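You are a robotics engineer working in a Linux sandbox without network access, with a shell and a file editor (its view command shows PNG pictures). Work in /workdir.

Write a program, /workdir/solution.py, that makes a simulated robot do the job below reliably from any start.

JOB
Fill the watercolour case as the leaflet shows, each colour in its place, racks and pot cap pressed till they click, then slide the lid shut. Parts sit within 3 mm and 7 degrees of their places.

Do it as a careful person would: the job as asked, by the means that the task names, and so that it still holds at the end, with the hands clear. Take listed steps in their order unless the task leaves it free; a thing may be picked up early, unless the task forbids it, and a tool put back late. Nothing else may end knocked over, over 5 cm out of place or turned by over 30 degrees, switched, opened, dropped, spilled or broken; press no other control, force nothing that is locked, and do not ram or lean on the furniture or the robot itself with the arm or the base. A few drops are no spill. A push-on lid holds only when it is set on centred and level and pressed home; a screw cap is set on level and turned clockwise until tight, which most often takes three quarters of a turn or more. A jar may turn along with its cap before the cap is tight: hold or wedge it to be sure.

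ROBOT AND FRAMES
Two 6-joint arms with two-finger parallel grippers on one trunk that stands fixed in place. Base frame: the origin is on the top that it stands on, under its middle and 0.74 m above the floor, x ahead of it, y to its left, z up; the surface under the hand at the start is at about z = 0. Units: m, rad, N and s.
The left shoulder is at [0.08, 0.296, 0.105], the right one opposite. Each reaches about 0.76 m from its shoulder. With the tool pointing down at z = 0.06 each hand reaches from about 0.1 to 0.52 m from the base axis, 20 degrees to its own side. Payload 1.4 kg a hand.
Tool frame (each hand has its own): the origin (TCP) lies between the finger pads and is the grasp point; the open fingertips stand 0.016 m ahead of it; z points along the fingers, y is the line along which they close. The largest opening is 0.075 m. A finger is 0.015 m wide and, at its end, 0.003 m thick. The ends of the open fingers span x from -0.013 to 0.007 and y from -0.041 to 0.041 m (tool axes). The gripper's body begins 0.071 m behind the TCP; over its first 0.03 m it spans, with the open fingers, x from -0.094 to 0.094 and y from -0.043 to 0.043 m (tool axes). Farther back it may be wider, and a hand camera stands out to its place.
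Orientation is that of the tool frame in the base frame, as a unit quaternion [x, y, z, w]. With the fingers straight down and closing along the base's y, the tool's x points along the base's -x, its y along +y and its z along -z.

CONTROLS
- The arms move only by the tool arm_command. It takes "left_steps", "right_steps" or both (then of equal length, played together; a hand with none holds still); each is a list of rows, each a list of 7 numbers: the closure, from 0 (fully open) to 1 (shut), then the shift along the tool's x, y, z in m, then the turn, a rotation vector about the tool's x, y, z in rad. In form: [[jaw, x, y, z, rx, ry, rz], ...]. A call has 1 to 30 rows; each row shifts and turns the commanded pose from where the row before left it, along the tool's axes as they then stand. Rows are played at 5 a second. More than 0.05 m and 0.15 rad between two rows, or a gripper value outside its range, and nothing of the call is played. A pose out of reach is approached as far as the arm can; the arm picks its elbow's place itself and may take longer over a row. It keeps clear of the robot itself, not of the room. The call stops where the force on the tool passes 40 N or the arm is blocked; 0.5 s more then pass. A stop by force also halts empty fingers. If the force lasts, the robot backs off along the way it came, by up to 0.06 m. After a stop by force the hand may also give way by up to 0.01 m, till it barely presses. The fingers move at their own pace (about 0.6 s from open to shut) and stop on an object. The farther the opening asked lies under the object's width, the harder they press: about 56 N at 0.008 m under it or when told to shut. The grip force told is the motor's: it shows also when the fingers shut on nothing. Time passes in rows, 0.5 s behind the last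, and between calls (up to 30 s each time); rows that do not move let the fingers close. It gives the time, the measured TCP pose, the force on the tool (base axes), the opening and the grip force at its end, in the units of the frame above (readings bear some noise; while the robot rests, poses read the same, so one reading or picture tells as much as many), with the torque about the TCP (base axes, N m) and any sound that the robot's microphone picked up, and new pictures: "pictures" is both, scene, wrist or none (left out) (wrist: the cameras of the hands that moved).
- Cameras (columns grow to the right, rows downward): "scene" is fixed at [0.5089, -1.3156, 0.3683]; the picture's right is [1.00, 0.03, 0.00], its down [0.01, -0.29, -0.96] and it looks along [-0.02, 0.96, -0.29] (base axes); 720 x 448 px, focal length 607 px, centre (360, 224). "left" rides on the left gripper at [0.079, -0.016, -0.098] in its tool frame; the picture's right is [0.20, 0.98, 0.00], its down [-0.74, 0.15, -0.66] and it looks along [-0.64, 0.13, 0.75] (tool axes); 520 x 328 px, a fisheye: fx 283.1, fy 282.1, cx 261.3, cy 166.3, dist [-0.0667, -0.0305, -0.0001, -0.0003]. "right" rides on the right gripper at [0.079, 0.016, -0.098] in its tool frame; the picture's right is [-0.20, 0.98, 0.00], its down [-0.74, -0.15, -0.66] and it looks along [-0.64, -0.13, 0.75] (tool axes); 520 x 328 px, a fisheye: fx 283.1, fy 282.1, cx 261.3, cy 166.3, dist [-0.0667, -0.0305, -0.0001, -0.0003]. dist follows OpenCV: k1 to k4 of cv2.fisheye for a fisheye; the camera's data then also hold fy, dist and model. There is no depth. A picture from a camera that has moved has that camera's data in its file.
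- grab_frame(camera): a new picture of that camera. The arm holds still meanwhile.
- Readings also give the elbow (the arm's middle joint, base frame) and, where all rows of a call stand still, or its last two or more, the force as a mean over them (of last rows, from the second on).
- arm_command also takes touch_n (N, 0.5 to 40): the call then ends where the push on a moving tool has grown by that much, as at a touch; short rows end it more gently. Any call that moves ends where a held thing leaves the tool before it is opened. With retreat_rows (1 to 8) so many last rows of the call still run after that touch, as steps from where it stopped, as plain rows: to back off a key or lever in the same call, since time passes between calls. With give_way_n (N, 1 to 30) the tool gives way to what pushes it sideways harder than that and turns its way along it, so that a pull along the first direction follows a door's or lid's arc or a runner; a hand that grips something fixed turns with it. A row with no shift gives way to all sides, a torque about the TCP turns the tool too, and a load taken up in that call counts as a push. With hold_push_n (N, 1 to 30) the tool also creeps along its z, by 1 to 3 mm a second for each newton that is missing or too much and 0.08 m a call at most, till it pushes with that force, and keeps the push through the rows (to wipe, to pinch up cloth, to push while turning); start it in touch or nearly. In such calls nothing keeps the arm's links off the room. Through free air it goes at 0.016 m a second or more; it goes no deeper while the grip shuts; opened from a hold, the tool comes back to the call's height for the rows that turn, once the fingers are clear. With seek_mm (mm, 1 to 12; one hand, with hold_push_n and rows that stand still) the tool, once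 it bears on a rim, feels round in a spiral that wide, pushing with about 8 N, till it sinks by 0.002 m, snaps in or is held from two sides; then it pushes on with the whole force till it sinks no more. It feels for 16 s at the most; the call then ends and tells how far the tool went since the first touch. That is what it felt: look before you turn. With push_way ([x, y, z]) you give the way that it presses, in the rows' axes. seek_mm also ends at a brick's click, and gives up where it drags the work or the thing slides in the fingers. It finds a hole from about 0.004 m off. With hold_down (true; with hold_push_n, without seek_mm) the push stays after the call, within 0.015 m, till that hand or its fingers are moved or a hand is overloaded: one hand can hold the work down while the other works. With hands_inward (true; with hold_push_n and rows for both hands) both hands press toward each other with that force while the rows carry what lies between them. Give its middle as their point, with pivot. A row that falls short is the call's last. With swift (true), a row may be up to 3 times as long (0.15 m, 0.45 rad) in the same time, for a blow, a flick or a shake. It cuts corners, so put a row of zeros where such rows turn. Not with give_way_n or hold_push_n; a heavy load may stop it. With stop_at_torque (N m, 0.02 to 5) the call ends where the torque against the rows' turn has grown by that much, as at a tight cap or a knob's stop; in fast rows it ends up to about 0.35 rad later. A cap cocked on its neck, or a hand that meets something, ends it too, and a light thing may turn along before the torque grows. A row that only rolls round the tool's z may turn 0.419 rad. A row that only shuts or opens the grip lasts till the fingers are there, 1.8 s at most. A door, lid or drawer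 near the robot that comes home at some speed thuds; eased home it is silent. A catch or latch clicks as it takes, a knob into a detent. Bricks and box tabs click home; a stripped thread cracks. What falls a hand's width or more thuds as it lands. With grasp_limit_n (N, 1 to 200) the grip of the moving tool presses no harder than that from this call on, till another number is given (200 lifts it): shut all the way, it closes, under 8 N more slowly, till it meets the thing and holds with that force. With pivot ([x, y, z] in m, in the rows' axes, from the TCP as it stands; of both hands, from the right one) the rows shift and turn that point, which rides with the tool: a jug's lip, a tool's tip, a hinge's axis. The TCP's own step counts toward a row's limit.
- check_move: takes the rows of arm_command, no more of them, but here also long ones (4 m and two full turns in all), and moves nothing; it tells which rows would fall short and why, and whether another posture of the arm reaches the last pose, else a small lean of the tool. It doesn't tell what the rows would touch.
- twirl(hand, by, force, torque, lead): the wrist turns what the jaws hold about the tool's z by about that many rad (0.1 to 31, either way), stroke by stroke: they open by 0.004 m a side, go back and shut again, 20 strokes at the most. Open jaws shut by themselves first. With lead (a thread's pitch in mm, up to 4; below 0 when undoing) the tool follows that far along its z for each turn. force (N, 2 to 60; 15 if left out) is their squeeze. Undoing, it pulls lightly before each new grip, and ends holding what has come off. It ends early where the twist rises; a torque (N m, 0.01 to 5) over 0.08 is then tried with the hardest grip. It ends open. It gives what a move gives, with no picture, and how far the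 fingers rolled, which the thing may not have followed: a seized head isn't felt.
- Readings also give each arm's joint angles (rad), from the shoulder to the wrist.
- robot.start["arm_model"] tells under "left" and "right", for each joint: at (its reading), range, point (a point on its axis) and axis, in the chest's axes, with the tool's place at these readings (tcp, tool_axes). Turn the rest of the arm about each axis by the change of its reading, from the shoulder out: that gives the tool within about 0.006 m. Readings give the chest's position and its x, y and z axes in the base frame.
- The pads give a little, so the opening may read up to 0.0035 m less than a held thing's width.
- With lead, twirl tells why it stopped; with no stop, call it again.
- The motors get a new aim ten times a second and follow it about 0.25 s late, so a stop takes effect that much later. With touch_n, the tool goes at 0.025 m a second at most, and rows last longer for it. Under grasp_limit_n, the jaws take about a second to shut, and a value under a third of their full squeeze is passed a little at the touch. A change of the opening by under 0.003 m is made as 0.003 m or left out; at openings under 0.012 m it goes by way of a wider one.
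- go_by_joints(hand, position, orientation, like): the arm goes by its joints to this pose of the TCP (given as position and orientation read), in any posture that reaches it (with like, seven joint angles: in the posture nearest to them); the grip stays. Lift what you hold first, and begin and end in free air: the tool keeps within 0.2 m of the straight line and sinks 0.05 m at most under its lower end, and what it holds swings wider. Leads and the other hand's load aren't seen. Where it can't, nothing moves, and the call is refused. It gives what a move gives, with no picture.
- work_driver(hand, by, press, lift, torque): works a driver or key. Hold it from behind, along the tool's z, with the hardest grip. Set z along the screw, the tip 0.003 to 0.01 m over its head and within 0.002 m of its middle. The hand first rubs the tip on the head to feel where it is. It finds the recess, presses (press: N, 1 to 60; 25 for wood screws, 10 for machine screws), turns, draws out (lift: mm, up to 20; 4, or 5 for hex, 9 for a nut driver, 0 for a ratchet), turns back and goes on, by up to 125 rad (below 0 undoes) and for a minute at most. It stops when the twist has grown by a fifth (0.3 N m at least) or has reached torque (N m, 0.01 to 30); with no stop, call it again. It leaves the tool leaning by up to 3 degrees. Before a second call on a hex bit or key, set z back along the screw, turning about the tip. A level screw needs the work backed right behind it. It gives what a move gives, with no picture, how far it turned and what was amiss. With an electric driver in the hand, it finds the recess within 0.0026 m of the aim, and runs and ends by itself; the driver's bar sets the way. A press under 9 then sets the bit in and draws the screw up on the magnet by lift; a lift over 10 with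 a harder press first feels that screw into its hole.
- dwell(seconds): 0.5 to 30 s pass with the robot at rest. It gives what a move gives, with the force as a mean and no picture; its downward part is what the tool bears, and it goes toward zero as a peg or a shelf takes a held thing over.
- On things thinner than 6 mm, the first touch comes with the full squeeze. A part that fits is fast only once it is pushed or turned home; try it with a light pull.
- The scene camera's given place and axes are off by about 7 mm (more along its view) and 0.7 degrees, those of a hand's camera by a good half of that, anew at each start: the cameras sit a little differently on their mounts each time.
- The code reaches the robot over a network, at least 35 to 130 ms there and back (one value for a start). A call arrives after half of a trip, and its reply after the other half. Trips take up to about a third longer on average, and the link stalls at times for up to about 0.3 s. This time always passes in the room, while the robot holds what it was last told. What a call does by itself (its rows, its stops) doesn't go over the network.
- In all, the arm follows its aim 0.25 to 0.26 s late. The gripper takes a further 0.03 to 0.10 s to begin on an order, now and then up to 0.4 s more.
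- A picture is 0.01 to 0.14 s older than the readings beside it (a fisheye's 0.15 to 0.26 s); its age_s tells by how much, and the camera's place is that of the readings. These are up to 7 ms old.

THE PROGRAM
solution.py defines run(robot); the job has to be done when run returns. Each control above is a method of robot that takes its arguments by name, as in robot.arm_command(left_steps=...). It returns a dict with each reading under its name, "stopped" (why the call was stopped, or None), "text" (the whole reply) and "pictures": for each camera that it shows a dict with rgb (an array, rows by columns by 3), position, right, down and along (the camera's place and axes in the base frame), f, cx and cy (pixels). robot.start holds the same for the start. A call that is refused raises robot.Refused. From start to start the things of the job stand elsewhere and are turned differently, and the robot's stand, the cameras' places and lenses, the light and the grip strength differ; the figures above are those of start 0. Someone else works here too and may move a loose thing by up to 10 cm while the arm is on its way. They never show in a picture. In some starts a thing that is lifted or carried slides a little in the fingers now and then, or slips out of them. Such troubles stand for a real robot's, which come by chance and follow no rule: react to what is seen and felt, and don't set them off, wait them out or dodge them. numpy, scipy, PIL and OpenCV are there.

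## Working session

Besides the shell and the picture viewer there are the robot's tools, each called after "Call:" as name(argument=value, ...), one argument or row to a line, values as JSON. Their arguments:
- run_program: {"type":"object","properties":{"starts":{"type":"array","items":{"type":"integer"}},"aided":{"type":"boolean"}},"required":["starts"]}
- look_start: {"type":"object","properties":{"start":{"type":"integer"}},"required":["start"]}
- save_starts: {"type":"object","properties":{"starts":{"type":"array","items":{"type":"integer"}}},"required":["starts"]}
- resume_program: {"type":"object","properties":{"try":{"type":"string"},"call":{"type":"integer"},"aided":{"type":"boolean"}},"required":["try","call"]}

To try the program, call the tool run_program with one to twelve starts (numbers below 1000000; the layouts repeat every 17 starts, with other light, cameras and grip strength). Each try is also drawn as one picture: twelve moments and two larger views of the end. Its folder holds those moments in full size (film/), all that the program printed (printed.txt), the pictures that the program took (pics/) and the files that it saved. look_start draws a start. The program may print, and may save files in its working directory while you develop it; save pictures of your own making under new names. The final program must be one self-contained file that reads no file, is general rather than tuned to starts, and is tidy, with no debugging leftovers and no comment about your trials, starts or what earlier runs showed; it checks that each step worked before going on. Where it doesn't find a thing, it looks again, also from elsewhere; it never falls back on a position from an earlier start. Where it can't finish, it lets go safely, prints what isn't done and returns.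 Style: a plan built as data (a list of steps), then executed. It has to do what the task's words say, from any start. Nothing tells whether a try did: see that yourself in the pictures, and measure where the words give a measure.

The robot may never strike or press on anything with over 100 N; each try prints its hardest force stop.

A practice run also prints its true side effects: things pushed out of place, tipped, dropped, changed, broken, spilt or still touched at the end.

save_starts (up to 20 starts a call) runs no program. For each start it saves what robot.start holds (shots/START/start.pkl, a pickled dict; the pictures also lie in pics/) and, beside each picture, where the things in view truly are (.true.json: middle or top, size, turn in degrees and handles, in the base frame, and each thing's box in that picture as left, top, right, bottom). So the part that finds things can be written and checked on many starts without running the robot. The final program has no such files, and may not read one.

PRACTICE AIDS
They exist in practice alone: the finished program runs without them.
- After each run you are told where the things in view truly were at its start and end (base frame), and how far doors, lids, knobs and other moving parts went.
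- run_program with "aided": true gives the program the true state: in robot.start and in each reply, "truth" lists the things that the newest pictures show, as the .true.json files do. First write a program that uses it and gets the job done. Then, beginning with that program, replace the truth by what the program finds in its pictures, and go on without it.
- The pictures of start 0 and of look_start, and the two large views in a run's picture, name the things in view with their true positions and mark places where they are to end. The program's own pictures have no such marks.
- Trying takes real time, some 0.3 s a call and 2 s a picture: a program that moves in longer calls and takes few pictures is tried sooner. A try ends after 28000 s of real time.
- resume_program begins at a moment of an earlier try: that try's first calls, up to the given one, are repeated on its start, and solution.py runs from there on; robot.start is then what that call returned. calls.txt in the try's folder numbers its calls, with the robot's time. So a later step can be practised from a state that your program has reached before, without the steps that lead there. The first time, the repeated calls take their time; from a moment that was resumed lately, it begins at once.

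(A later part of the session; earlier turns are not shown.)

```bash
cd /workdir && cat src/d_arm.py src/g_room.py
```

```text
# ---------------------------------------------------------------- one arm

FULL_GAP = 0.075
PAD = np.array([0.00075, 0, 0.0125])    # the point of the pads that takes a part, in the tool frame
PLAY = 0.001 * np.array([3.5, 1, 0.5, 2.5, 3.5, 2])      # a link trails its motor by this much
STIFFNESS = np.array([80, 80, 80, 10, 10, 10])           # of the motors, in N m per rad
OFFSETS, SAG, MOUNT = slice(0, 6), slice(6, 9), slice(9, 15)
ERROR_DOUBT = np.array([0.03] + [0.05] * 5 + [0.03] * 3 + [0.004] * 3 + [0.012] * 3)


def levers(q):
    """How far out the hand hangs from the shoulder, the elbow and the wrist, in the joints' places."""
    slope = q[..., 1] + q[..., 2] - np.pi / 2
    wrist = -0.13 * np.sin(slope + q[..., 3] - np.pi / 2)
    elbow = wrist + FOREARM[0] * np.cos(slope) + FOREARM[1] * np.sin(slope)
    return np.stack([elbow + UPPER_ARM * np.sin(q[..., 1]), elbow, wrist], -1)


class Arm:
    """An arm with what is known of its errors. Joint angles are the links' true ones unless named motor or aim."""

    def __init__(self, robot, name):
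        self.robot, self.name, self.side = robot, name, 1 if name == "left" else -1
        points = robot.start["arm_model"][name]["point"]
        self.root = np.round(robot.start["chest position"], 2) * (1, 1, 0) + (*points[0][:2], robot.start["chest position"][2])
        self.errors = np.zeros(len(ERROR_DOUBT))
        self.motor, self.way = None, np.zeros(6)
        self.sounds = []                # what was heard while it moved, each with the tool's place
        self.read(robot.start)
        self.nominal_mount = inv(forward(self.root, self.motor)) @ View(robot.start["pictures"][name]).T
        self.aim, self.synced = self.motor.copy(), False
        self.rub, self.stops = np.ones(6), np.full(6, 2)    # each joint's friction over the usual, and from how many stops
        self.opening = self.gap
        self.held = self.hold = None    # the part in the fingers, and its pose in the tool frame
        self.grasp = None               # how it was taken
        self.gain = np.ones(3)          # the camera's white balance
        self.probe = View(robot.start["pictures"][name])    # to try out what a picture would show
        self.probe.T = self.mount
        self.probe.blocked |= self.probe.cover([np.vstack(finger_hulls(gap)[:4]) for gap in (0, FULL_GAP)] + finger_hulls(0)[4:], 4)
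        self.probe.blocked[:12] = self.probe.blocked[-12:] = True

    def read(self, reply):
        j, s = reply[self.name + "_joint angles"], self.side
        motor = np.array([-s * j[0], j[1], j[3], j[4], s * (j[5] - np.pi / 2), s * j[6]])
        position = forward(self.root, motor)[:3, 3]
        J = jacobian(self.root, motor, position)[:3]
        motor += J.T @ np.linalg.solve(J @ J.T + 0.02 * np.eye(3), reply[self.name + "_position"] - position)
        if self.motor is not None:
            self.way = np.clip(self.way + (motor - self.motor) / np.maximum(PLAY, 0.002), -1, 1)
        self.motor, self.reply = motor, reply
        self.sounds += [(word, position) for word in (reply.get("heard") or "").replace(",", " ").split()]
        self.gap = reply[self.name + "_finger_gap"]

    def bend(self, q):
        """True minus motor angles, without the play."""
        bend = np.zeros(np.shape(q)) + self.errors[OFFSETS]
        bend[..., 1:4] += self.errors[SAG] * levers(q)
        return bend

    def joints(self, motor, way):
        return motor + self.bend(motor) - PLAY * way

    @property
    def q(self):
        return self.joints(self.motor, self.way)

    @property
    def tool(self):
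        return forward(self.root, self.q)

    @property
    def mount(self):
        return nudge(self.nominal_mount, self.errors[MOUNT])

    @property
    def load(self):
        """Balls round what is held, in the tool frame."""
        return None if self.held is None else placed(self.hold, self.held.kind.balls)

    def friction(self, q):
        """How far a moving motor trails its aim."""
        shoulder, _, wrist = np.abs(levers(q))
        return 0.001 * self.rub * (7, np.clip(66 * shoulder - 2, 8, 30), 18, 13 + 35 * wrist, 13, 14)

    def strain(self, q, point, force):
        """How far the motors must be aimed past their angles for a point of the tool to exert a force."""
        return jacobian(self.root, q, apply(forward(self.root, q), point))[:3].T @ force / STIFFNESS

    def give(self, way):
        """How far the pads give way to a newton along a way."""
        return self.strain(self.q, PAD, way) ** 2 @ STIFFNESS

    def droop(self, q):
        """How far the weight of the arm and of what it holds takes the motors past their aim."""
        load = 0 if self.held is None else self.strain(q, self.hold[:3, 3], self.held.kind.weight * UP)
        return np.r_[0, levers(q) * (0.014, 0.005, 0.02), 0, 0] - load

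    def lag(self):
        """How far the motors trail their aim, in units of their friction."""
        return (self.aim + self.droop(self.q) - self.motor) / self.friction(self.q)

    def slack(self, q):
        """How far the motors stay from their limits at these angles; -1 where there are none."""
        motor = q - self.bend(q)
        return np.nan_to_num(np.minimum(motor - JOINT_LOW, JOINT_HIGH - motor).min(-1), nan=-1)

    def self_gap(self, q, gap):
        """How clear of the robot itself the hand is for the controller, which goes by the motors' angles."""
        upper, _, tool = arm_balls(self.root, q - self.bend(q))
        hand = placed(tool, hand_balls(self.side, gap))
        foot = (box_distance(hand[..., :3] - self.root * (1, 1, 0), -FOOT, FOOT) - hand[..., 3]).min(-1)
        return np.min([foot, ball_gap(hand, upper[..., 2:, :]), ball_gap(hand, MAST_BALLS[:10])], 0)

    def balls(self):
        upper, fore, tool = arm_balls(self.root, self.q)
        return np.vstack([upper, fore, placed(tool, hand_balls(self.side, self.gap))])

    def outline(self, q):
        """Fewer and larger balls round the arm at some angles."""
        upper, fore, tool = arm_balls(self.root, q)
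        return np.vstack([upper, fore, placed(tool, HAND_OUTLINE)])

    def reach(self, tools):
        """The angles for poses of the tool, which are leant outward about the pads where they are too far away."""
        pads = apply(tools, PAD)
        axes = np.cross(unit((pads - self.root) * (1, 1, 0)), UP)
        q = inverse(self.root, pose(pads) @ rot(np.multiply.outer(np.arange(0, 0.25, 0.005), axes)) @ pose(-pads) @ tools)
        able = (q - self.bend(q))[..., 2] > JOINT_LOW[2] + 0.06
        if not able.any(0).all():
            raise Trouble(f"the {self.name} arm can't reach")
        return np.take_along_axis(q, able.argmax(0)[None, ..., None], 0)[0]

    def sync(self):
        """Tell the controller the motors' aim anew, since steps add up with small errors; failing that, where they stand."""
        for aim in np.clip([self.aim] * self.synced + [self.motor], JOINT_LOW + 0.01, JOINT_HIGH - 0.01):
            T = forward(self.root, aim)
            with suppress(self.robot.Refused):
                self.read(self.robot.go_by_joints(
                    hand=self.name, position=T[:3, 3].tolist(), orientation=Rotation.from_matrix(T[:3, :3]).as_quat().tolist(),
                    like=list(self.reply[self.name + "_joint angles"])))
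                self.aim, self.synced = aim, True
                return
        self.aim, self.synced = self.motor.copy(), False

    def play(self, aims, pace=0.04, still=0, **options):
        """Lead the motors' aim through a list of angles, by at most pace metres a row."""
        path = [self.aim]
        for aim in np.clip(np.reshape(aims, (-1, 6)), JOINT_LOW, JOINT_HIGH):
            poses = forward(self.root, np.linspace(path[-1], aim, 9))
            steps = between(poses[:-1], poses[1:])
            count = 8 * max(norm(steps[:, :3]).max() / pace, norm(steps[:, 3:]).max() / min(0.135, 5 * pace))
            path += list(np.linspace(path[-1], aim, int(count) + 2)[1:])
        path += path[-1:] * still
        for first in range(1, len(path), 30):
            aims = np.array([self.aim] + path[first:first + 30])
            poses = forward(self.root, aims)
            steps = inv(poses[:-1]) @ poses[1:]
            rows = np.c_[np.full(len(steps), np.clip(1 - self.opening / FULL_GAP, 0, 1)), steps[:, :3, 3], rotvec(steps)]
            reply = self.robot.arm_command(**{self.name + "_steps": rows.tolist()}, **options)
            self.read(reply)
            self.aim, short = aims[-1], "out of reach" in reply["text"]
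            if (reply["stopped"] or "leant on" in reply["text"] or np.abs(self.aim - self.motor).max() > 0.35
                    or short and norm(between(poses[-1], forward(self.root, self.motor))[:3]) > 0.03):
                self.aim, self.synced = self.motor.copy(), False
                raise Trouble(f"the {self.name} arm was held up: {reply['stopped'] or 'it fell short'}")
            if short:
                self.sync()

    def follow(self, path, pace=0.04, still=1, forces=(0 * UP,), point=PAD, **options):
        """Lead the links through a list of angles, aiming ahead by the friction, the play and the forces to bear on with."""
        aims, last, play, run = [], self.q, self.way, np.zeros(6)
        lead = np.clip(self.lag(), -0.7, 0.7)
        shares = np.linspace(0, len(forces) - 1, len(path) + 1)[1:]
        for q, force in zip(path, np.transpose([np.interp(shares, range(len(forces)), f) for f in np.transpose(forces)])):
            step = np.where(np.abs(q - last) > 0.002, q - last, 0)
            last, run = last + step, np.where(run * step < 0, 0, run) + step
            lead, play = (np.where(step, np.sign(step), old) for old in (lead, play))
            aims.append(q - self.bend(q - self.bend(q)) + PLAY * play + self.friction(q) * lead - self.droop(q)
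                        + self.strain(q, point, force))
        self.play(aims, pace, still, **options)
        if still and not np.any(forces) and self.tool[2, 3] > 0.07:
            self.stops = self.stops + (np.abs(run) > 0.035)
            self.rub = self.rub * (1 + (np.abs(run) > 0.035) * np.clip(lead * self.lag() - 1, -0.7, 0.7) / self.stops)

    def glide(self, *targets, pace=0.012, **options):
        """Lead the tool along straight lines through poses."""
        poses = [self.tool]
        for T in targets:
            start, step = poses[-1], between(poses[-1], T)
            shares = np.linspace(0, 1, 2 + int(max(norm(step[:3]), 0.15 * norm(step[3:])) / max(0.9 * pace, 0.005)))
            poses += [nudge(start, share * step) for share in shares[1:]]
        self.follow(self.reach(np.array(poses[1:])), pace, **options)

    def push(self, force, point=PAD, **options):
        """Aim the motors so that a point of the tool bears on what it touches with a force."""
        strain = self.strain(self.q, point, force)
        self.play([self.motor - self.droop(self.q) + strain + np.clip(strain, -self.friction(self.q), self.friction(self.q))], **options)

    def grip(self, opening, **options):
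        self.opening = opening
        self.play([], still=2, **options)

    def look(self, bodies):
        """A picture, in which the balls bodies stand in the way."""
        view = View(self.robot.grab_frame(camera=self.name)["pictures"][self.name])
        view.arm, view.motor, view.way, view.gap, view.bodies = self, self.motor, self.way, self.gap, bodies
        self.locate(view)
        self.mask(view)
        return view

    def locate(self, view):
        view.tool = forward(self.root, self.joints(view.motor, view.way))
        view.T = view.tool @ self.mount

    def mask(self, view):
        view.balance(self.gain)
        fingers = view.cover([apply(view.tool, hull) for hull in finger_hulls(view.gap)], 3)
        view.blocked = view.off_lens | fingers | view.cover_balls(view.bodies)


# ---------------------------------------------------------------- the room and ways through it

WALL = 0.17
SLATS = [((13, y - 4, 0), (113, y + 4, 14)) for y in (75, -75)]
BRUSH_RESTS = [((-57, y - 3, 0), (-39, y + 3, 13.5)) for y in (55, -48)]
PRONGS = [((x - 2, y - 3, 0), (x + 2, y + 3, 20)) for x in (-55, -41) for y in (55, -48)]
FORKS = [((x - 3, -7.5, 0), (x + 3, 7.5, 34)) for x in (-110, 26.5)]
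UPRIGHT, FOLDED, TUCKED = np.array([[0, -0.15, 1.7, 1.3, 0, 0], [0, -0.75, 2.15, 1.2, 0, 0], [0, -0.72, 1.2, 1.4, 0, 0]])
HEADROOM = 0.02


def posture(reach, height, tilt):
    """The angles that hold the tool so far out and up, tilted outward by so many degrees."""
    return inverse(0.105 * UP, shift(reach, 0, height) @ rot_y(-tilt * DEG) @ DOWN)


def moved(arm, q, way):
    """Angles near q that shift the tool by about a way."""
    J = jacobian(arm.root, q, forward(arm.root, q)[:3, 3]) * np.array([1, 1, 1, 0.15, 0.15, 0.15])[:, None]
    q = q + J.T @ np.linalg.solve(J @ J.T + 0.0005 * np.eye(6), np.r_[way, 0, 0, 0])
    return np.clip(q, JOINT_LOW + arm.bend(q) + 0.02, JOINT_HIGH + arm.bend(q) - 0.02)


class Room:
    """What is known to stand where, and how clear of it an arm stays."""

    def __init__(self, arms, bench):
        self.arms, self.bench = arms, bench
        self.leaflet, self.leaflet_doubt = bench, (0.035, 0.15)
        self.wall = WALL - 0.02     # till the bench has been measured
        self.boards, self.case, self.parts = [], None, []
        self.mishaps = []       # the tool's poses at troubles, to be shunned
        self.phantoms = []      # the kinds and places of parts that a close look didn't find
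        self.random = np.random.default_rng(0)

    def other(self, arm):
        return self.arms[1 - self.arms.index(arm)]

    def look(self, arm):
        return arm.look(np.vstack([MAST_BALLS, arm_balls(arm.root, arm.q)[0], self.other(arm).balls()]))

    def put_case(self, T):
        self.case.T = level(T)
        for part in self.parts:
            if part.seat is not None:
                part.T = self.case.T @ part.seat

    def name_paints(self):
        for pan, name in match_paints(self.parts)[0].items():
            pan.colour = name

    def behind_walls(self, points, eye):
        return behind(apply(inv(self.case.T), points), apply(inv(self.case.T), eye), CASE_WALLS[:4])

    def in_case(self, part):
        return box_distance(apply(inv(self.case.T), part.middle)[:2], -CASE_KIND.half[:2], CASE_KIND.half[:2]) < 0

    def ground(self, points, soft=0.001, grow=0.0):
        """The height of the table or board under points."""
        half = MM * np.array(BOARD_SIZE) + grow
        beside = [box_distance(apply(inv(board.T), points)[..., :2], -half, half) for board in self.boards]
        return MM * BOARD_HEIGHT * ramp(np.min(beside, 0), soft, -soft)

    def furniture(self):
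        """The boards and the case as boxes: a pose, and a low and a high corner in mm."""
        if self.case is None:
            return [(self.bench, (-600, -750, 0), (0, 750, CASE_HEIGHT))]
        return ([(board.T, *board.kind.boxes[0]) for board in self.boards]
                + [(self.boards[1].T, *box) for box in SLATS + BRUSH_RESTS]
                + [(self.case.T, *box) for box in CASE_WALLS + FORKS])

    def boxes(self, skip=()):
        prongs = [(board.T, *box) for board in self.boards[1:] for box in PRONGS]
        return self.furniture() + prongs + [(part.T, *box) for part in self.parts if part not in skip for box in part.kind.boxes]

    def support(self, points, grow):
        """The height of what lies under points, loose parts aside, with each thing grown a little."""
        heights = np.zeros(len(points))
        for T, low, high in self.furniture() + [(part.T, *part.kind.boxes[0]) for part in self.parts if part.seat is not None]:
            over = box_distance(apply(inv(T), points)[:, :2], MM * np.array(low[:2]), MM * np.array(high[:2])) < grow
            heights[over] = np.maximum(heights[over], T[2, 3] + MM * high[2])
        return heights

    def settled(self, kind, T, grow=0.0):
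        """The pose in which a part comes to rest if let down from the level pose T."""
        points = apply(T, kind.surface)
        points = points[points[:, 2] < points[:, 2].min() + 0.0008]
        support = self.support(points, grow)
        middle, slope = apply(T, kind.middle), np.zeros(2)
        for step in (0.07, 0.012, 0.002):
            slopes = slope + step * np.c_[(*combinations(around(6, 1), around(6, 1)),)]
            lifts = (support - points[:, 2] - slopes @ (points - middle)[:, :2].T).max(1)
            best = (lifts + 0.0005 * norm(slopes)).argmin()
            slope = slopes[best]
        return pose(middle + lifts[best] * UP) @ rot((slope[1], -slope[0], 0)) @ pose(-middle) @ T

    def low_gap(self, balls, boxes):
        """The gap between balls and the table with these boxes on it, as far as it is small."""
        gaps = balls[..., 2] - balls[..., 3]
        low = gaps < MM * CASE_HEIGHT + 2 * HEADROOM
        near, least = balls[low], gaps[low]
        for T, *corners in boxes if len(near) else ():
            corners = MM * np.array(corners)
            centre, size = apply(T, corners.mean(0)), norm(corners[1] - corners[0]) / 2 + 2 * HEADROOM
            close = norm(near[:, :2] - centre[:2]) - near[:, 3] < size
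            gap = box_distance(apply(inv(T), near[close, :3]), *corners) - near[close, 3]
            least[close] = np.minimum(least[close], gap)
        gaps[low] = least
        return gaps.min(-1)

    def plan_gap(self, poses, outline, boxes):
        """Seen from above, how far an outline at each pose stays from boxes, the robot, the leaflet and the table's edge."""
        depth, width = np.array(self.leaflet_doubt) / MM
        boxes = boxes + [(pose(arm.root), *upright(*FOOT / MM)) for arm in self.arms] + [(np.eye(4), *upright(70, 70, 0))]
        boxes.append((self.leaflet, (-depth, -LEAFLET_WIDTH - width, 0), (300, LEAFLET_WIDTH + width, 0)))
        gaps, size = np.full(len(poses), 2 * HEADROOM), norm(outline).max() + 2 * HEADROOM
        for T, low, high, sign in [(*box, 1) for box in boxes] + [(self.bench, (-570, -700), (WALL / MM, 700), -1)]:
            def gap(points):
                return sign * box_distance(points[..., :2], MM * np.array(low[:2]), MM * np.array(high[:2]))
            near = (gaps > -0.03) & (gap(apply(inv(T), poses[:, :3, 3])) < size)
            gaps[near] = np.minimum(gaps[near], gap(apply(inv(T) @ poses[near], outline)).min(-1))
        return gaps

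    def high_gap(self, balls):
        """The gap between balls and the leaflet, the wall and the camera mast."""
        x, y, z = np.moveaxis(apply(inv(self.leaflet), balls[..., :3]), -1, 0)
        (back, top), (depth, width) = MM * np.array(LEAFLET_TOP), self.leaflet_doubt
        leaflet = np.max([(z * back - x * top) / np.hypot(back, top) - depth, np.abs(y) - MM * LEAFLET_WIDTH - width, z - top - depth], 0)
        wall = self.wall - apply(inv(self.bench), balls[..., :3])[..., 0]
        return np.minimum((np.minimum(leaflet, wall) - balls[..., 3]).min(-1), ball_gap(balls, MAST_BALLS))

    def clearance(self, arm, q, gap, load=None, boxes=None, planning=False):
        """How clear of everything an arm is at each of the angles q, with load as balls in the tool frame."""
        upper, fore, tool = arm_balls(arm.root, q)
        balls = hand_balls(arm.side, gap) if load is None else np.vstack([load, hand_balls(arm.side, gap)])
        hand = placed(tool, balls)
        whole = np.concatenate([hand[..., ::2, :], hand[..., -1:, :], fore, upper[..., 3:, :]], -2)
        other = self.other(arm)
        other = other.outline(self.parked(other) if planning else other.q)
        return np.min([self.low_gap(np.concatenate([hand, fore[..., -2:, :]], -2), self.boxes([arm.held]) if boxes is None else boxes),
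                       self.high_gap(whole), ball_gap(whole, other) - 0.025,
                       2 * arm.self_gap(q, gap), 0.7 * arm.slack(q)], 0)

    def way_out(self, arm, q, length):
        """The shift of the tool, upward or aslant, that gets an arm clearest from some angles."""
        ways = length * unit(UP + np.vstack([0 * UP, *apply(rot_z(np.arange(8) * np.pi / 4), np.outer((0.5, 1.2), (1, 0, 0)))]))
        paths = np.array([np.linspace(q, moved(arm, q, way), 7) for way in ways])
        gaps = np.minimum(self.clearance(arm, paths, arm.gap, arm.load), np.linspace(0.004, 0.03, 7))
        return ways[(gaps.mean(1) + 0.008 * ways[:, 2] / length).argmax()]

    def route(self, arm, goal):
        """Angles that lead to goal with headroom, which is less only near the ends; short steps where it is small."""
        start, random = arm.q, self.random
        gap = max(arm.gap, arm.opening)
        boxes = self.boxes([arm.held]) + [(self.bench, (-600, -750, 0), (0, 750, CASE_HEIGHT - 15))]    # the case may be anywhere

        def paced(vias):
            path = [start, *vias, goal]
            legs = [np.linspace(a, b, 3 + int(40 * np.abs(a - b) @ (0.7, 0.6, 0.5, 0.3, 0.3, 0.15))) for a, b in zip(path, path[1:])]
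            q = np.vstack(legs)
            if arm.slack(q).min() < min(0.01, arm.slack(start)):
                return None
            gaps = self.clearance(arm, q, gap, arm.load, boxes)
            needed = [gaps[end] - 0.002 + 0.03 * np.abs(q - q[end]).max(1) for end in (0, -1)]
            if np.any(gaps < np.minimum(np.min(needed, 0), HEADROOM)):
                return None
            poses = forward(arm.root, q)
            steps = between(poses[:-1], poses[1:])
            lengths = np.max([norm(steps[:, :3]), 0.3 * norm(steps[:, 3:]), 0.3 * np.abs(np.diff(q, axis=0)).max(1)], 0)
            rows = np.r_[0, np.cumsum(lengths / np.clip(0.8 * gaps[1:], 0.01, 0.037))]
            return np.transpose([np.interp(np.linspace(0, rows[-1], int(rows[-1]) + 2)[1:], rows, angles) for angles in q.T])

        def folded(q, like):
            return np.r_[q[0], like[1:5], q[5]]

        tries = [[]]
        for way in [height * UP for height in (0.02, 0.045, 0.08, 0.13)] + [self.way_out(arm, start, 0.05)]:
            a, b = moved(arm, start, way), moved(arm, goal, way)
            tries += [[a], [b], [a, b]]
        ends = [(start, goal), [moved(arm, q, self.way_out(arm, q, 0.06)) for q in (start, goal)]]
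        for like in (posture(0.3, 0.17, 8), posture(0.17, 0.16, 5), FOLDED, TUCKED):
            for first, last in ends:
                a, b = folded(first, like), folded(last, like)
                tries += [[first, *vias, last] for vias in ([a], [b], [a, b])]
        for count in [1] * 30 + [2] * 120 + [3] * 60:
            yaws = np.sort(random.uniform(min(start[0], goal[0]) - 0.6, max(start[0], goal[0]) + 0.6, count))
            first, last = ends[random.integers(2)]
            tries.append([first, *(np.r_[yaw, random.choice([FOLDED, TUCKED, posture(random.uniform(0.16, 0.4), 0.17, 8)])[1:5],
                                         random.choice([start[5], goal[5], random.uniform(-2, 2)])]
                                   for yaw in yaws[::1 if goal[0] > start[0] else -1]), last])
        for vias in tries:
            if (path := paced(vias)) is not None:
                return path
        raise Trouble(f"the {arm.name} arm has no free way")

    def travel(self, arm, goal, **options):
        arm.sync()
        arm.follow(self.route(arm, goal), **options)

    def parked(self, arm):
        """The angles that turn an arm away from the other one, folded over its base if there is little room."""
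        yaws = np.outer(arm.side * np.array([1.5, 1.8, 2.1, 2.4, 1.1, 0.7, 0.3, 0, -0.4, -0.8]), np.eye(6)[0])
        goals = np.vstack([UPRIGHT + yaws[:5], TUCKED + yaws])
        return goals[np.argmax([min(self.high_gap(arm.outline(q)), 4 * HEADROOM) for q in goals])]
```

```bash
cd /workdir && cat src/f_parts.py src/h_survey.py src/i_find.py; cat dev.py; cat x20.py; cat ed.py
```

```text
# ---------------------------------------------------------------- the parts and how to find them

# Tones on a scale on which the table has TABLE_TONE.
TABLE_TONE = 12
PAINTS = {"yellow": (17.3, 16, 8.1), "orange": (17.1, 12.1, 7.2), "red": (14.7, 8.2, 8.4), "pink": (17.1, 13, 15),
          "purple": (11.5, 8.9, 13.2), "blue": (8, 9.8, 15.4), "teal": (7.8, 13.8, 14.5), "green": (8.6, 13.1, 8.3),
          "brown": (11.4, 9.4, 8.1), "black": (8.6, 8.5, 8.5)}
TOP_TONES = {"pan": (15.5, 15.3, 15.5), "rack": (13.9, 13.8, 14.1), "well": (13.2, 13.1, 13.2), "pot": (11.9, 12, 12.3),
             "cap": (7.5, 9.6, 13.8), "brush": (13, 8.3, 8.5)}


def unlike(tone, colour):
    """The squared distance of a tone from a colour, in units of what shade, which deepens it, and glare do to it."""
    seen, wanted = np.log(tone), np.log(colour)
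    light = seen.mean(-1) - wanted.mean()
    hue = wanted - wanted.mean()
    off = seen - wanted - light[..., None]
    deeper = off @ unit(hue)
    return (((light + 0.05) / np.where(light < -0.05, 0.2, 0.14)) ** 2 + (norm(off) ** 2 - deeper ** 2) / 0.03 ** 2
            + ((deeper + 0.6 * norm(hue) * light) / (0.025 + 0.2 * norm(hue))) ** 2)


def match_paints(parts):
    """All different paints for the loose pans whose paint was seen, and how unlike these are in all."""
    pans = [part for part in parts if part.paints and part.seat is None]
    names = [name for name in PAINTS if not any(part.colour == name for part in parts if part.seat is not None)]
    costs = np.reshape([np.minimum(unlike(pan.paints, PAINTS[name]), 60).mean() for pan in pans for name in names], (len(pans), len(names)))
    rows, columns = linear_sum_assignment(costs)
    return {pans[row]: names[column] for row, column in zip(rows, columns)}, costs[rows, columns].sum()


def upright(x, y, z):
    return (-x, -y, 0), (x, y, z)


class Kind:
    """A sort of part: its wire, its boxes in mm, the turns that leave it the same and the ways it can lie."""

    def __init__(self, name, count, wire, boxes, symmetry, turns=(), patch=None, propped=0, weight=0.0, outline=None, warmth=0):
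        self.name, self.count, self.wire, self.boxes, self.symmetry = name, count, wire, boxes, symmetry
        self.patch = patch          # where its paint shows, in mm: half length, half width, height
        self.propped = propped      # how high over the board it is laid out
        self.weight = weight        # in N, where it matters
        self.outline, self.warmth = outline, warmth     # a large thing's wire against the table, and the sign of its colour
        self.round = len(symmetry) > 2 and symmetry[1, 2, 2] == 1
        low, high = MM * np.array(boxes[0])
        self.middle, self.half = (low + high) / 2, (high - low) / 2
        self.corners = MM * np.vstack([box_corners(*box) for box in boxes])
        self.surface = np.c_[(*combinations(*(np.linspace(a, b, np.clip(int((b - a) / 0.001), 2, 45)) for a, b in zip(low, high))),)]
        self.surface = self.surface[box_distance(self.surface, low, high) > -1e-6]
        if self.round:
            self.surface = self.surface[norm(self.surface[:, :2]) <= high[0]]
        self.rim = np.vstack([ring(high[0] / MM, z, ANY) if self.round else loop(rectangle(*high[:2] / MM, z), ANY, 5)
                              for z in (low[2] / MM, high[2] / MM)])[:, :3]
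        self.rests = [shift(z=-apply(turn @ pose(-self.middle), self.corners)[:, 2].min()) @ turn @ pose(-self.middle)
                      for turn in (np.eye(4), *turns)]
        radius = self.half.min()
        centres = combinations(*(np.linspace(a + radius, b - radius, 1 + int(np.ceil((b - a - 2 * radius) / 0.03 - 1e-6)))
                                 for a, b in zip(low, high)))
        self.balls = np.c_[(*centres, np.full(len(centres[0]), radius))]

    def upper_wire(self, eye, up=UP):
        """The wire without the low edges of a tall part, which a seat may hide."""
        wire = self.wire(eye, up)
        return wire[wire[:, 2] > self.middle[2] + 0.002] if self.half[2] > 0.006 and up[2] > 0.7 else wire


HALF_TURN, ALL_ROUND = np.array([0, np.pi]), np.arange(24) * 15 * DEG
ON_SIDE, ON_END, OVER = rot_y(np.pi / 2), rot_x(np.pi / 2), rot_y(np.pi)
PAN_KIND = Kind("pan", 10, pan_wire, [upright(10, 15, 14)], rot_z(HALF_TURN), (ON_SIDE, ON_END, OVER), (6, 10, 13))
RACK_KIND = Kind("rack", 2, rack_wire, [upright(*RACK)], rot_z(HALF_TURN))
WELL_KIND = Kind("well", 2, well_wire, [upright(16, 16, 17)], rot_z(ALL_ROUND), (ON_SIDE,))
POT_KIND = Kind("pot", 1, pot_wire, [upright(19, 19, 24)], rot_z(ALL_ROUND), (ON_SIDE,))
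CAP_KIND = Kind("cap", 1, cap_wire, [upright(CAP[0], *CAP)], rot_z(ALL_ROUND), (), (11, 11, 10))
BRUSH_KIND = Kind("brush", 1, brush_wire, [((-80, -4.5, -4.5), (80, 4.5, 4.5))], rot_x(ALL_ROUND), (), (35, 1, 3), 7.5)
LID_KIND = Kind("lid", 1, lid_wire, [upright(*LID), upright(*HANDLE)], rot_z(HALF_TURN), propped=7, weight=1.8)
CASE_KIND = Kind("case", 1, case_wire, [upright(CASE_LENGTH, CASE_WIDTH, CASE_HEIGHT)], rot_z([0]), outline=case_outline, warmth=1)
BOARD_KIND = Kind("board", 2, board_wire, [upright(*BOARD_SIZE, BOARD_HEIGHT)], rot_z([0]), weight=6, outline=board_outline, warmth=-1)
KINDS = (LID_KIND, RACK_KIND, BRUSH_KIND, CAP_KIND, WELL_KIND, POT_KIND, PAN_KIND)


@dataclass(eq=False)
class Part:
    kind: Kind
    T: np.ndarray
    score: float = 0.0
    tone: np.ndarray = None     # of its upper face, when it was found
    paints: list = field(default_factory=list)      # the tones that a pan's paint was seen in
    colour: str = None          # of that paint
    seat: np.ndarray = None     # its pose in the case, once it is there
    drags: int = 0              # how often it has been dragged

    @property
    def middle(self):
        return apply(self.T, self.kind.middle)

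    def overlaps(self, other):
        return any(box_distance(apply(inv(a.T), b.middle) - a.kind.middle, -a.kind.half, a.kind.half) < 0.9 * b.kind.half[:2].min()
                   for a, b in ((self, other), (other, self)))


def paint_at(view, kind, T):
    """The tone of a part's paint if it lies at T, or None where that doesn't show."""
    if kind.patch is None:
        return None
    if kind is not BRUSH_KIND and apply(inv(T), view.eye)[2] < MM * kind.patch[2] + 0.2 * norm(view.eye - T[:3, 3]):
        return None
    x, y = combinations(np.linspace(-1, 1, 5), np.linspace(-1, 1, 5))
    pixels = view.project(apply(T, MM * np.c_[x, y, 1 + 0 * x] * kind.patch))
    shown = view.sees(pixels)
    return np.median(sample(view.tone, pixels[shown]), 0) if shown.sum() > 5 else None


class Mosaic:
    """Several views merged into a plan of the edges that lie at a height over the ground."""
    STEP, WAYS = 0.0015, 12

    def __init__(self, views, ground, low, high, height):
        x, y = np.meshgrid(*(np.arange(a, b, self.STEP) for a, b in zip(low, high)))
        self.points = np.dstack([x, y, ground(np.dstack([x, y, 0 * x]), 0.01) + height])
        edges, self.seen = np.zeros(x.shape + (2,), np.float32), np.zeros(x.shape, np.float32)
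        for view in views:
            rows, columns = np.nonzero(worth(view, self.points[::8, ::8]) > 0.01)
            if len(rows) == 0:
                continue
            window = tuple(slice(max(0, 8 * i.min() - 8), 8 * i.max() + 8) for i in (rows, columns))
            weight = cv2.erode(np.float32(worth(view, self.points[window])), np.ones((3, 3)))
            plan = sample(view.tone, view.project(self.points[window]))
            gx, gy = (cv2.Sobel(plan, cv2.CV_32F, *order, scale=1 / 8) for order in ((1, 0), (0, 1)))
            tensor = np.dstack([(gx * gx - gy * gy).mean(2), 2 * (gx * gy).mean(2), (gx * gx + gy * gy).mean(2)])
            tensor = cv2.GaussianBlur(tensor, (0, 0), 0.9)
            edges[window] += tensor[..., :2] * (weight / (tensor[..., 2] + 0.16 ** 2))[..., None]
            self.seen[window] += weight
        edges /= self.seen[..., None] + 0.01
        angles = 2 * np.pi * np.arange(self.WAYS) / self.WAYS
        self.maps = [np.pad(edges @ np.float32([-np.cos(a), -np.sin(a)]), 100) for a in angles]

    def peaks(self, wire, period):
        """The level poses that best fit a wire seen from above, the best first."""
        wire = wire[np.linspace(0, len(wire) - 1, min(len(wire), 56)).astype(int)]
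        height, width = self.seen.shape
        best, turn = np.full((height, width), -1, np.float32), np.zeros((height, width))
        for yaw in np.arange(0, period + 1e-6, np.clip(0.003 / norm(wire[:, :2]).max(), 0.035, 0.17)):
            spots = np.round(apply(rot_z(yaw), wire[:, :3]) / self.STEP).astype(int) + 100
            ways = np.round((np.arctan2(wire[:, 4], wire[:, 3]) + yaw) * self.WAYS / np.pi).astype(int) % self.WAYS
            total = np.zeros((height, width), np.float32)
            for (u, v, _), way in zip(spots, ways):
                total += self.maps[way][v:v + height, u:u + width]
            turn[total > best] = yaw
            np.maximum(best, total, out=best)
        best /= len(wire)
        rows, columns = np.nonzero((best == cv2.dilate(best, np.ones((9, 9)))) & (best > 0.17))
        found = sorted(zip(best[rows, columns], rows, columns), reverse=True)[:80]
        return [pose(self.points[r, c]) @ rot_z(turn[r, c]) for _, r, c in found]


# ---------------------------------------------------------------- looking over the bench

VIEWPOINTS = np.array([posture(*place) + (yaw * DEG, 0, 0, 0, 0, roll * DEG)
                       for place in ((0.16, 0.16, 5), (0.28, 0.17, 8), (0.40, 0.17, 12), (0.48, 0.17, 27), (0.55, 0.15, 38))
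                       for yaw in range(-140, 141, 10) for roll in (0, 80, -80)])


def scan(room, arm, points, least, gaps=None):
    """Take pictures until one more would show fewer than least points that need it."""
    choices = VIEWPOINTS + room.random.uniform(-1, 1, VIEWPOINTS.shape) * (0.08, 0, 0, 0, 0.12, 0.15)
    choices = choices[room.clearance(arm, choices, FULL_GAP, arm.load) > HEADROOM]
    shown = []
    for arm.probe.T in forward(arm.root, choices) @ arm.mount:
        rays = arm.probe.eye - points
        shown.append(arm.probe.sees(arm.probe.project(points)) * ramp(norm(rays), 0.46, 0.38) * ramp(unit(rays)[:, 2], 0.55, 0.68))
    need, shown, chosen, views = np.ones(len(points)), np.array(shown), [], []
    while np.minimum(shown, need).sum(1).max() >= least:
        best = np.minimum(shown, need).sum(1).argmax()
        chosen.append(best)
        need, shown[best] = np.maximum(need - 0.75 * shown[best], 0), 0
    while chosen:
        chosen.sort(key=lambda k: np.abs((choices[k] - arm.q) * (2, 1, 1, 1, 1, 0.7)).max())
        arm.opening = gaps[len(views) % len(gaps)] if gaps else arm.opening
        try:
            way = room.route(arm, choices[chosen.pop(0)])
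        except Trouble:
            continue
        arm.follow(way, still=2)
        views.append(room.look(arm))
    return views


def bench_points(room):
    """Points all over the part of the table where things may lie."""
    x, y = combinations(np.arange(-0.54, 0.05, 0.03), np.arange(-0.51, 0.52, 0.03))
    points = apply(room.bench, np.c_[x, y, 0.01 + 0 * x])[(x < 0) | (np.abs(y) > 0.22)]
    reach = np.min([norm(points[:, :2] - arm.root[:2]) for arm in room.arms], 0)
    return points[(reach > 0.06) & (reach < 0.8) & (norm(points[:, :2]) > 0.07)]


def showing(views, point, least=0.0):
    """The views that show a point, the best first."""
    return sorted((view for view in views if worth(view, point) > least), key=lambda view: -worth(view, point))


def calibrate(room, views):
    """Work out the arms' errors and where the boards, the case and the leaflet stand."""
    calibration = Calibration(room.arms)
    room.boards = [Part(BOARD_KIND, room.bench @ place) for place in BOARD_PLACES]

    def refine(landmarks, *passes):
        for coarse in passes:
            for view in views:
                view.arm.locate(view)
                for landmark in landmarks:
                    calibration.sight(view, landmark, coarse)
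            calibration.solve(5)
        for view in views:
            view.arm.locate(view)
            view.arm.mask(view)

    for arm in room.arms:
        own = [view for view in views if view.arm is arm]
        if own:
            arm.gain = grey_gain(np.vstack([view.rgb for view in own]), np.vstack([~view.blocked for view in own]))
        for view in own[:6]:
            arm.locate(view)
            calibration.sight(view, None)
            calibration.solve(1)
    refine([])
    near, far = sorted(room.boards, key=lambda board: -sum(worth(view, board.middle) for view in views))
    case = Part(CASE_KIND, room.bench @ shift(-0.25))
    for thing, reach, turn in ((near, 0.1, 5), (case, 0.25, 90), (far, 0.12, 5)):
        thing.T = find_box(views, room.bench, thing.kind, thing.T, reach, turn)
        if thing.T is None:
            raise Trouble(f"the {thing.kind.name} was not found")
        calibration.add(thing, (0.04, 0.04, 0.1) if thing is near else (0.02, 0.02, 0.1))
        refine(calibration.landmarks, True, True)
    room.case = case
    case.T = calibration.guesses[1] = open_end(case.T, views)
    refine(calibration.landmarks, False, False)
    T = find_leaflet(views, room.bench)
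    if T is not None:
        room.leaflet, room.leaflet_doubt = T, (0.005, 0.005)
        room.bench, room.wall = T @ shift(y=(inv(T) @ room.bench)[1, 3]), WALL


def open_end(T, views):
    """Of a pose of the case and the same turned end for end, the one that fits the pictures."""
    def agreement(T):
        fits = [fit(view, case_wire, T, (0.003,) * 3 + (0.01,) * 3) for view in showing(views, T[:3, 3])[:5]]
        return sum(found.score * found.count for found in fits)
    return max(T, T @ rot_z(np.pi), key=agreement)


def relocate(room, thing, views):
    """The pose of the case or of a board that may have been moved."""
    kind = thing.kind
    T = find_box(views, room.bench, kind, thing.T, *(0.2, 90) if kind is CASE_KIND else (0.1, 25))
    if T is None:
        raise Trouble(f"the {kind.name} was not found")
    for wire, doubt, reaches in ((kind.outline, 0.01, (24, 14, 8, 5)), (kind.wire, 0.003, (6, 4, 2.5))):
        for view in showing(views, T[:3, 3])[:4][::-1]:
            found = fit(view, wire, T, (doubt, doubt, 0.002, 0.01, 0.01, 6 * doubt), reaches)
            note("relocate %.2f n %d" % (found.score, found.count), between(T, found.T))
            if found.score > 0.4:
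                T = level(found.T)
        if kind is CASE_KIND and wire is kind.outline:
            T = open_end(T, views)
    return T


# ---------------------------------------------------------------- finding the parts

VIEW_NOISE = np.diag([0.001, 0.001, 0.0004, 0.004, 0.004, 0.01]) ** 2
PLAN_HEIGHTS = MM * np.array([11, 15.5, 22, 30])


def top_tone(view, kind, T):
    """The tone of the middle of a part's upper face, on the scale of the ground round it; None if hidden."""
    top = np.abs(T[2, :3]) > 0.7
    spots = np.c_[(*combinations(*([np.sign(T[2, k])] if top[k] else np.linspace(-0.55, 0.55, 5) for k in range(3))),)]
    middle = kind.middle - (0.02, 0, 0) * np.array(kind is BRUSH_KIND)
    face = view.project(apply(T, middle + spots * kind.half))
    ground = view.project(apply(T, middle) * (1, 1, 0) + ring(38, 0, ANY)[:, :3])
    face, ground = (sample(view.tone, pixels)[view.sees(pixels)] for pixels in (face, ground))
    return TABLE_TONE * np.median(face, 0) / np.median(ground.max(1)) if len(face) > 8 < len(ground) else None


def depth_noise(view, kind, T):
    """One picture tells a small part's distance only roughly."""
    ray = np.r_[unit(apply(T, kind.middle) - view.eye), 0, 0, 0]
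    return np.outer(ray, ray) * (0.00003 / kind.half.max()) ** 2


def examine(kind, T, views, spread, wire=None, noise=VIEW_NOISE, **options):
    """A part as fitted near T in several views, scored by how well they bear it out."""
    doubt, scores, weights, tones = np.diag(np.square(spread)), [], [], []
    for view in views:
        error = noise + depth_noise(view, kind, T) * (wire is not None)
        found = fit(view, wire or kind.wire, T, doubt + error, (9, 6, 4, 2.5), paint_at(view, kind, T), **options)
        share = found.count / len((wire or kind.wire)(apply(inv(T), view.eye), T[2, :3]))
        if share < 0.3:
            continue
        scores.append(found.score)
        weights.append(share ** 2 * (0.05 + worth(view, apply(T, kind.middle))))
        tones.append(top_tone(view, kind, found.T))
        if found.score > 0.3:
            T = nudge(T, doubt @ np.linalg.solve(doubt + error, between(T, found.T)))
            doubt = np.linalg.inv(np.linalg.inv(doubt) + np.linalg.solve(np.eye(6) + found.info @ error, found.info))
    tones = [tone for tone in tones if tone is not None]
    return Part(kind, T, np.dot(scores, weights) / (sum(weights) + 0.02), np.median(tones, 0) if tones else None)


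def best_views(views, kind, T, count=3):
    corners = apply(T, np.vstack([kind.corners[:8], kind.middle]))
    worths = [worth(view, corners).mean() * view.sees(view.project(corners)).mean() ** 2 for view in views]
    return [views[k] for k in np.argsort(worths)[::-1][:count] if worths[k] > 0.15 * max(worths)]


def resting_part(room, kind, T, views):
    """The part that lies at about the level pose T, flat or leaning on an edge."""
    guesses = [room.settled(kind, T, grow) for grow in (0.002, -0.002)]
    views, parts = best_views(views, kind, guesses[0]), []
    for guess in guesses[:1 + (norm(between(*guesses)[3:]) > 0.05)]:
        spread = (0.003, 0.003, 0.0003, 0.008, 0.008, min(0.1, 0.003 / kind.half.max()))
        if kind is LID_KIND or norm(between(T, guess)[3:]) > 0.03:
            spread = np.maximum(spread, (0, 0, 0.0015, 0.04, 0.04, 0))
        parts.append(examine(kind, guess, views, spread))
    return parts[-1] if parts[-1].score > parts[0].score + 0.04 else parts[0]


def merit(room, part):
    """A part's score, less for a wrong colour, as of a pan whose paint another one has."""
    if part.kind is LID_KIND:
        return part.score
    if part.tone is None:
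        return part.score - 0.15
    strange = unlike(part.tone, TOP_TONES[part.kind.name])
    if part.kind is PAN_KIND and part.T[2, 2] > 0.7:
        part.paints = [part.tone]
        strange = match_paints(room.parts + [part])[1] - match_paints(room.parts)[1]
    return part.score - 0.02 * max(0, strange - 4)


def candidates(room, views, kind, rest, plan_at):
    """Level poses at which a part may lie one way up, the likeliest first."""
    if kind is BRUSH_KIND:
        return [T @ rot_z(end) @ shift(-MM * (BRUSH_BUTT + BRUSH_NECK) / 2) @ rest
                for T in red_streaks(views, room.bench) for end in HALF_TURN]
    wire = kind.wire(apply(inv(rest), 9 * UP), rest[2, :3])
    wire = np.c_[apply(rest, wire[:, :3]), wire[:, 3:6] @ rest[:3, :3].T]
    plan = plan_at(PLAN_HEIGHTS[np.abs(PLAN_HEIGHTS - np.median(wire[:, 2]) - MM * kind.propped).argmin()])
    standing = abs(rest[2, 2]) > 0.9
    return [level(T) @ rot_z(end) @ rest for T in plan.peaks(wire, 0 if kind.round and standing else np.pi)
            for end in HALF_TURN[:2 - standing]]


def find_parts(room, views, points):
    """Add to the room's parts those missing ones that the views show among the points."""
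    hulls = [apply(room.case.T, CASE_KIND.corners), apply(room.leaflet, MM * leaflet_corners())]
    views = [view.without(hulls) for view in views]
    plan_at = cache(lambda height: Mosaic(views, room.ground, points[:, :2].min(0), points[:, :2].max(0), height))

    def vacant(part):
        return not any(part.overlaps(other) for other in room.parts if other.kind is not LID_KIND)

    def belief(part):
        """A part's merit, less if it lies in an unlikely way or where a close look has found none."""
        ups = np.abs(part.T[2, :3]) > 0.7
        unlikely = 0 if part.T[2, 2] > 0.7 or part.kind is BRUSH_KIND else 0.08 if ups[0] or part.kind.round else 0.15
        misses = sum(kind is part.kind and norm(place - part.middle) < 0.012 for kind, place in room.phantoms)
        return merit(room, part) - unlikely - 0.07 * min(misses, 2)

    for kind in KINDS:
        def missing():
            return kind.count - sum(part.kind is kind for part in room.parts)

        found = []
        for rest in kind.rests if missing() else ():
            places = [T for T in candidates(room, views, kind, rest, plan_at) if vacant(Part(kind, T))]
            found += [resting_part(room, kind, T, views) for T in places[:2 * missing() + 8]]
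            for part in sorted(found, key=belief, reverse=True):
                if missing() and belief(part) > (0.45 if rest is kind.rests[-1] else 0.56) and vacant(part):
                    room.parts.append(part)
            if not missing():
                break
    room.name_paints()


# ================================================================ development harness
import pickle, io, glob as _glob, traceback, time as _time
np.set_printoptions(precision=1, suppress=True, linewidth=200)
QUIET = False
class Spy:
    def __init__(s, robot, count=0):
        s.robot, s.count, s.log, s.start, s.Refused, s.views = robot, count, [], robot.start, robot.Refused, []
    def __getattr__(s, name):
        def call(**k):
            s.count += 1
            r = getattr(s.robot, name)(**k)
            s.log.append((s.count, name, {a: b for a, b in k.items() if 'steps' not in a}, {a: b for a, b in r.items() if a != 'pictures'}))
            extra = [l for l in r['text'].split('\n') if not l.startswith(('left_', 'right_', 'chest', 'clock')) and 'joints allow' not in l]
            if name != 'grab_frame' and extra: note('  >>', ' | '.join(extra)[:300])
            return r
        return call
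SPY = None
LINES = []
def note(*items):
    def show(x):
        if isinstance(x, np.ndarray) and x.shape == (6,): return '[%.1f %.1f %.1f | %.1f %.1f %.1f]' % (*(x[:3] / MM), *(x[3:] / DEG))
        return str(x)
    line = ' '.join([str(SPY.count if SPY else '')] + [show(x) for x in items])
    LINES.append(line)
    if not QUIET: print(line)
def _shared():
    out = {n: v for n, v in globals().items() if isinstance(v, (type, Kind, type(note))) and getattr(v, '__module__', None) == note.__module__}
    out['SPY'] = SPY
    return out
def dump(obj, path):
    names = {id(v): n for n, v in _shared().items() if v is not None}
    class P(pickle.Pickler):
        def persistent_id(s, o): return names.get(id(o))
    with open(path, 'wb') as f: P(f).dump(obj)
def undump(path):
    class U(pickle.Unpickler):
        def persistent_load(s, n): return globals()[n]
    with open(path, 'rb') as f: return U(f).load()
def checkpoint(w, name):
    dump((SPY.count, w), f'ck_{name}.pkl'); flush(); return name + ' %ds' % (_time.time() - T0)
T0 = _time.time()
def flush():
    open('notes.txt', 'w').write('\n'.join(LINES) + '\n')
_look = Room.look
def _spied_look(room, arm):
    v = _look(room, arm)
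    if SPY is not None and room.case is not None:
        SPY.views.append(dict(call=SPY.count, rgb=cv2.imencode('.jpg', v.rgb, [1, 97, cv2.IMWRITE_JPEG_SAMPLING_FACTOR, cv2.IMWRITE_JPEG_SAMPLING_FACTOR_444])[1], T=v.T, tool=v.tool, gap=v.gap, arm=arm.name, blocked=np.packbits(v.blocked), gain=v.gain, focal=v.focal, centre=v.centre, dist=v.dist,
                              case=room.case.T, parts=[(p.kind.name, p.T, p.colour) for p in room.parts], hold=arm.hold, held=arm.held and arm.held.kind.name))
    return v
Room.look = _spied_look
_follow = Arm.follow
LAGS = []
def _spied_follow(arm, path, pace=0.04, still=1, forces=(0 * UP,), **k):
    q0 = arm.q
    _follow(arm, path, pace, still, forces, **k)
    if len(path): LAGS.append(dict(call=SPY.count, arm=arm.name, q0=q0, path=np.array(path), pace=pace, still=still, force=np.array(forces[-1]), aim=arm.aim, motor=arm.motor, q=arm.q, droop=arm.droop(arm.q), z=arm.tool[2, 3], friction=arm.friction(arm.q), rub=arm.rub))
Arm.follow = _spied_follow
_final_run = run
def run(robot):
    global SPY
    SPY = Spy(robot)
    try:
        if RESUME:
            SPY.count, w = undump(_glob.glob('/workdir/runs/%s*/ck_%s.pkl' % RESUME)[0])
        else:
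            w = Worker(SPY)
        experiment(w)
    except Exception:
        print(" | ".join(l.strip() for l in traceback.format_exc(limit=-4).split("\n")[1:] if "~" not in l and "^" not in l)[-600:])
    finally:
        pickle.dump(dict(log=SPY.log, views=SPY.views, lags=LAGS), open('log.pkl', 'wb')); open('notes.txt', 'w').write('\n'.join(LINES) + '\n')
def pick(w, name, colour=None, k=0):
    return [p for p in w.room.parts if p.kind.name == name and (colour is None or p.colour == colour)][k]
def truth(name, near=None):
    """the true place of a thing in the case's frame (mm), from the latest reply that lists both"""
    L = [e[3]['truth'] for e in SPY.log if e[3].get('truth')]
    if not L: return None
    cases = [t for l in L for t in l if t['name'] == 'watercolour case']
    if not cases: return None
    C = flat(*cases[-1]['centre'][:2], cases[-1]['yaw'] * DEG)
    out = [(apply(inv(C), np.array(t['centre'])) / MM, wrap(t['yaw'] - cases[-1]['yaw'], 180), t['tilt']) for t in L[-1] if name in t['name']]
    if near is not None: out = sorted(out, key=lambda o: norm(o[0][:2] - np.array(near)[:2]))[:1]
    return ' '.join('T(%.1f %.1f %.1f y%d t%d)' % (*(o[0] - (0 if near is None else np.array(near))), o[1], o[2]) for o in out)
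RESUME = None
def experiment(w):
    global QUIET
    QUIET = True
    left = work(w)
    print("LEFT", [s.name for s in left][:3], "calls", SPY.count, "clock", w.busy.reply.get("clock"), "real %.0f" % (_time.time() - T0))
def sub(path, old, new, count=1):
    path='src/'+path+'.py' if '.' not in path else path
    s=open(path).read(); assert old in s, (path, old); open(path,'w').write(s.replace(old,new,count))
def cut(path, a, b, new):
    path='src/'+path+'.py' if '.' not in path else path
    s=open(path).read(); i=s.index(a); j=s.index(b,i) if b else len(s); open(path,'w').write(s[:i]+new+s[j:])
```

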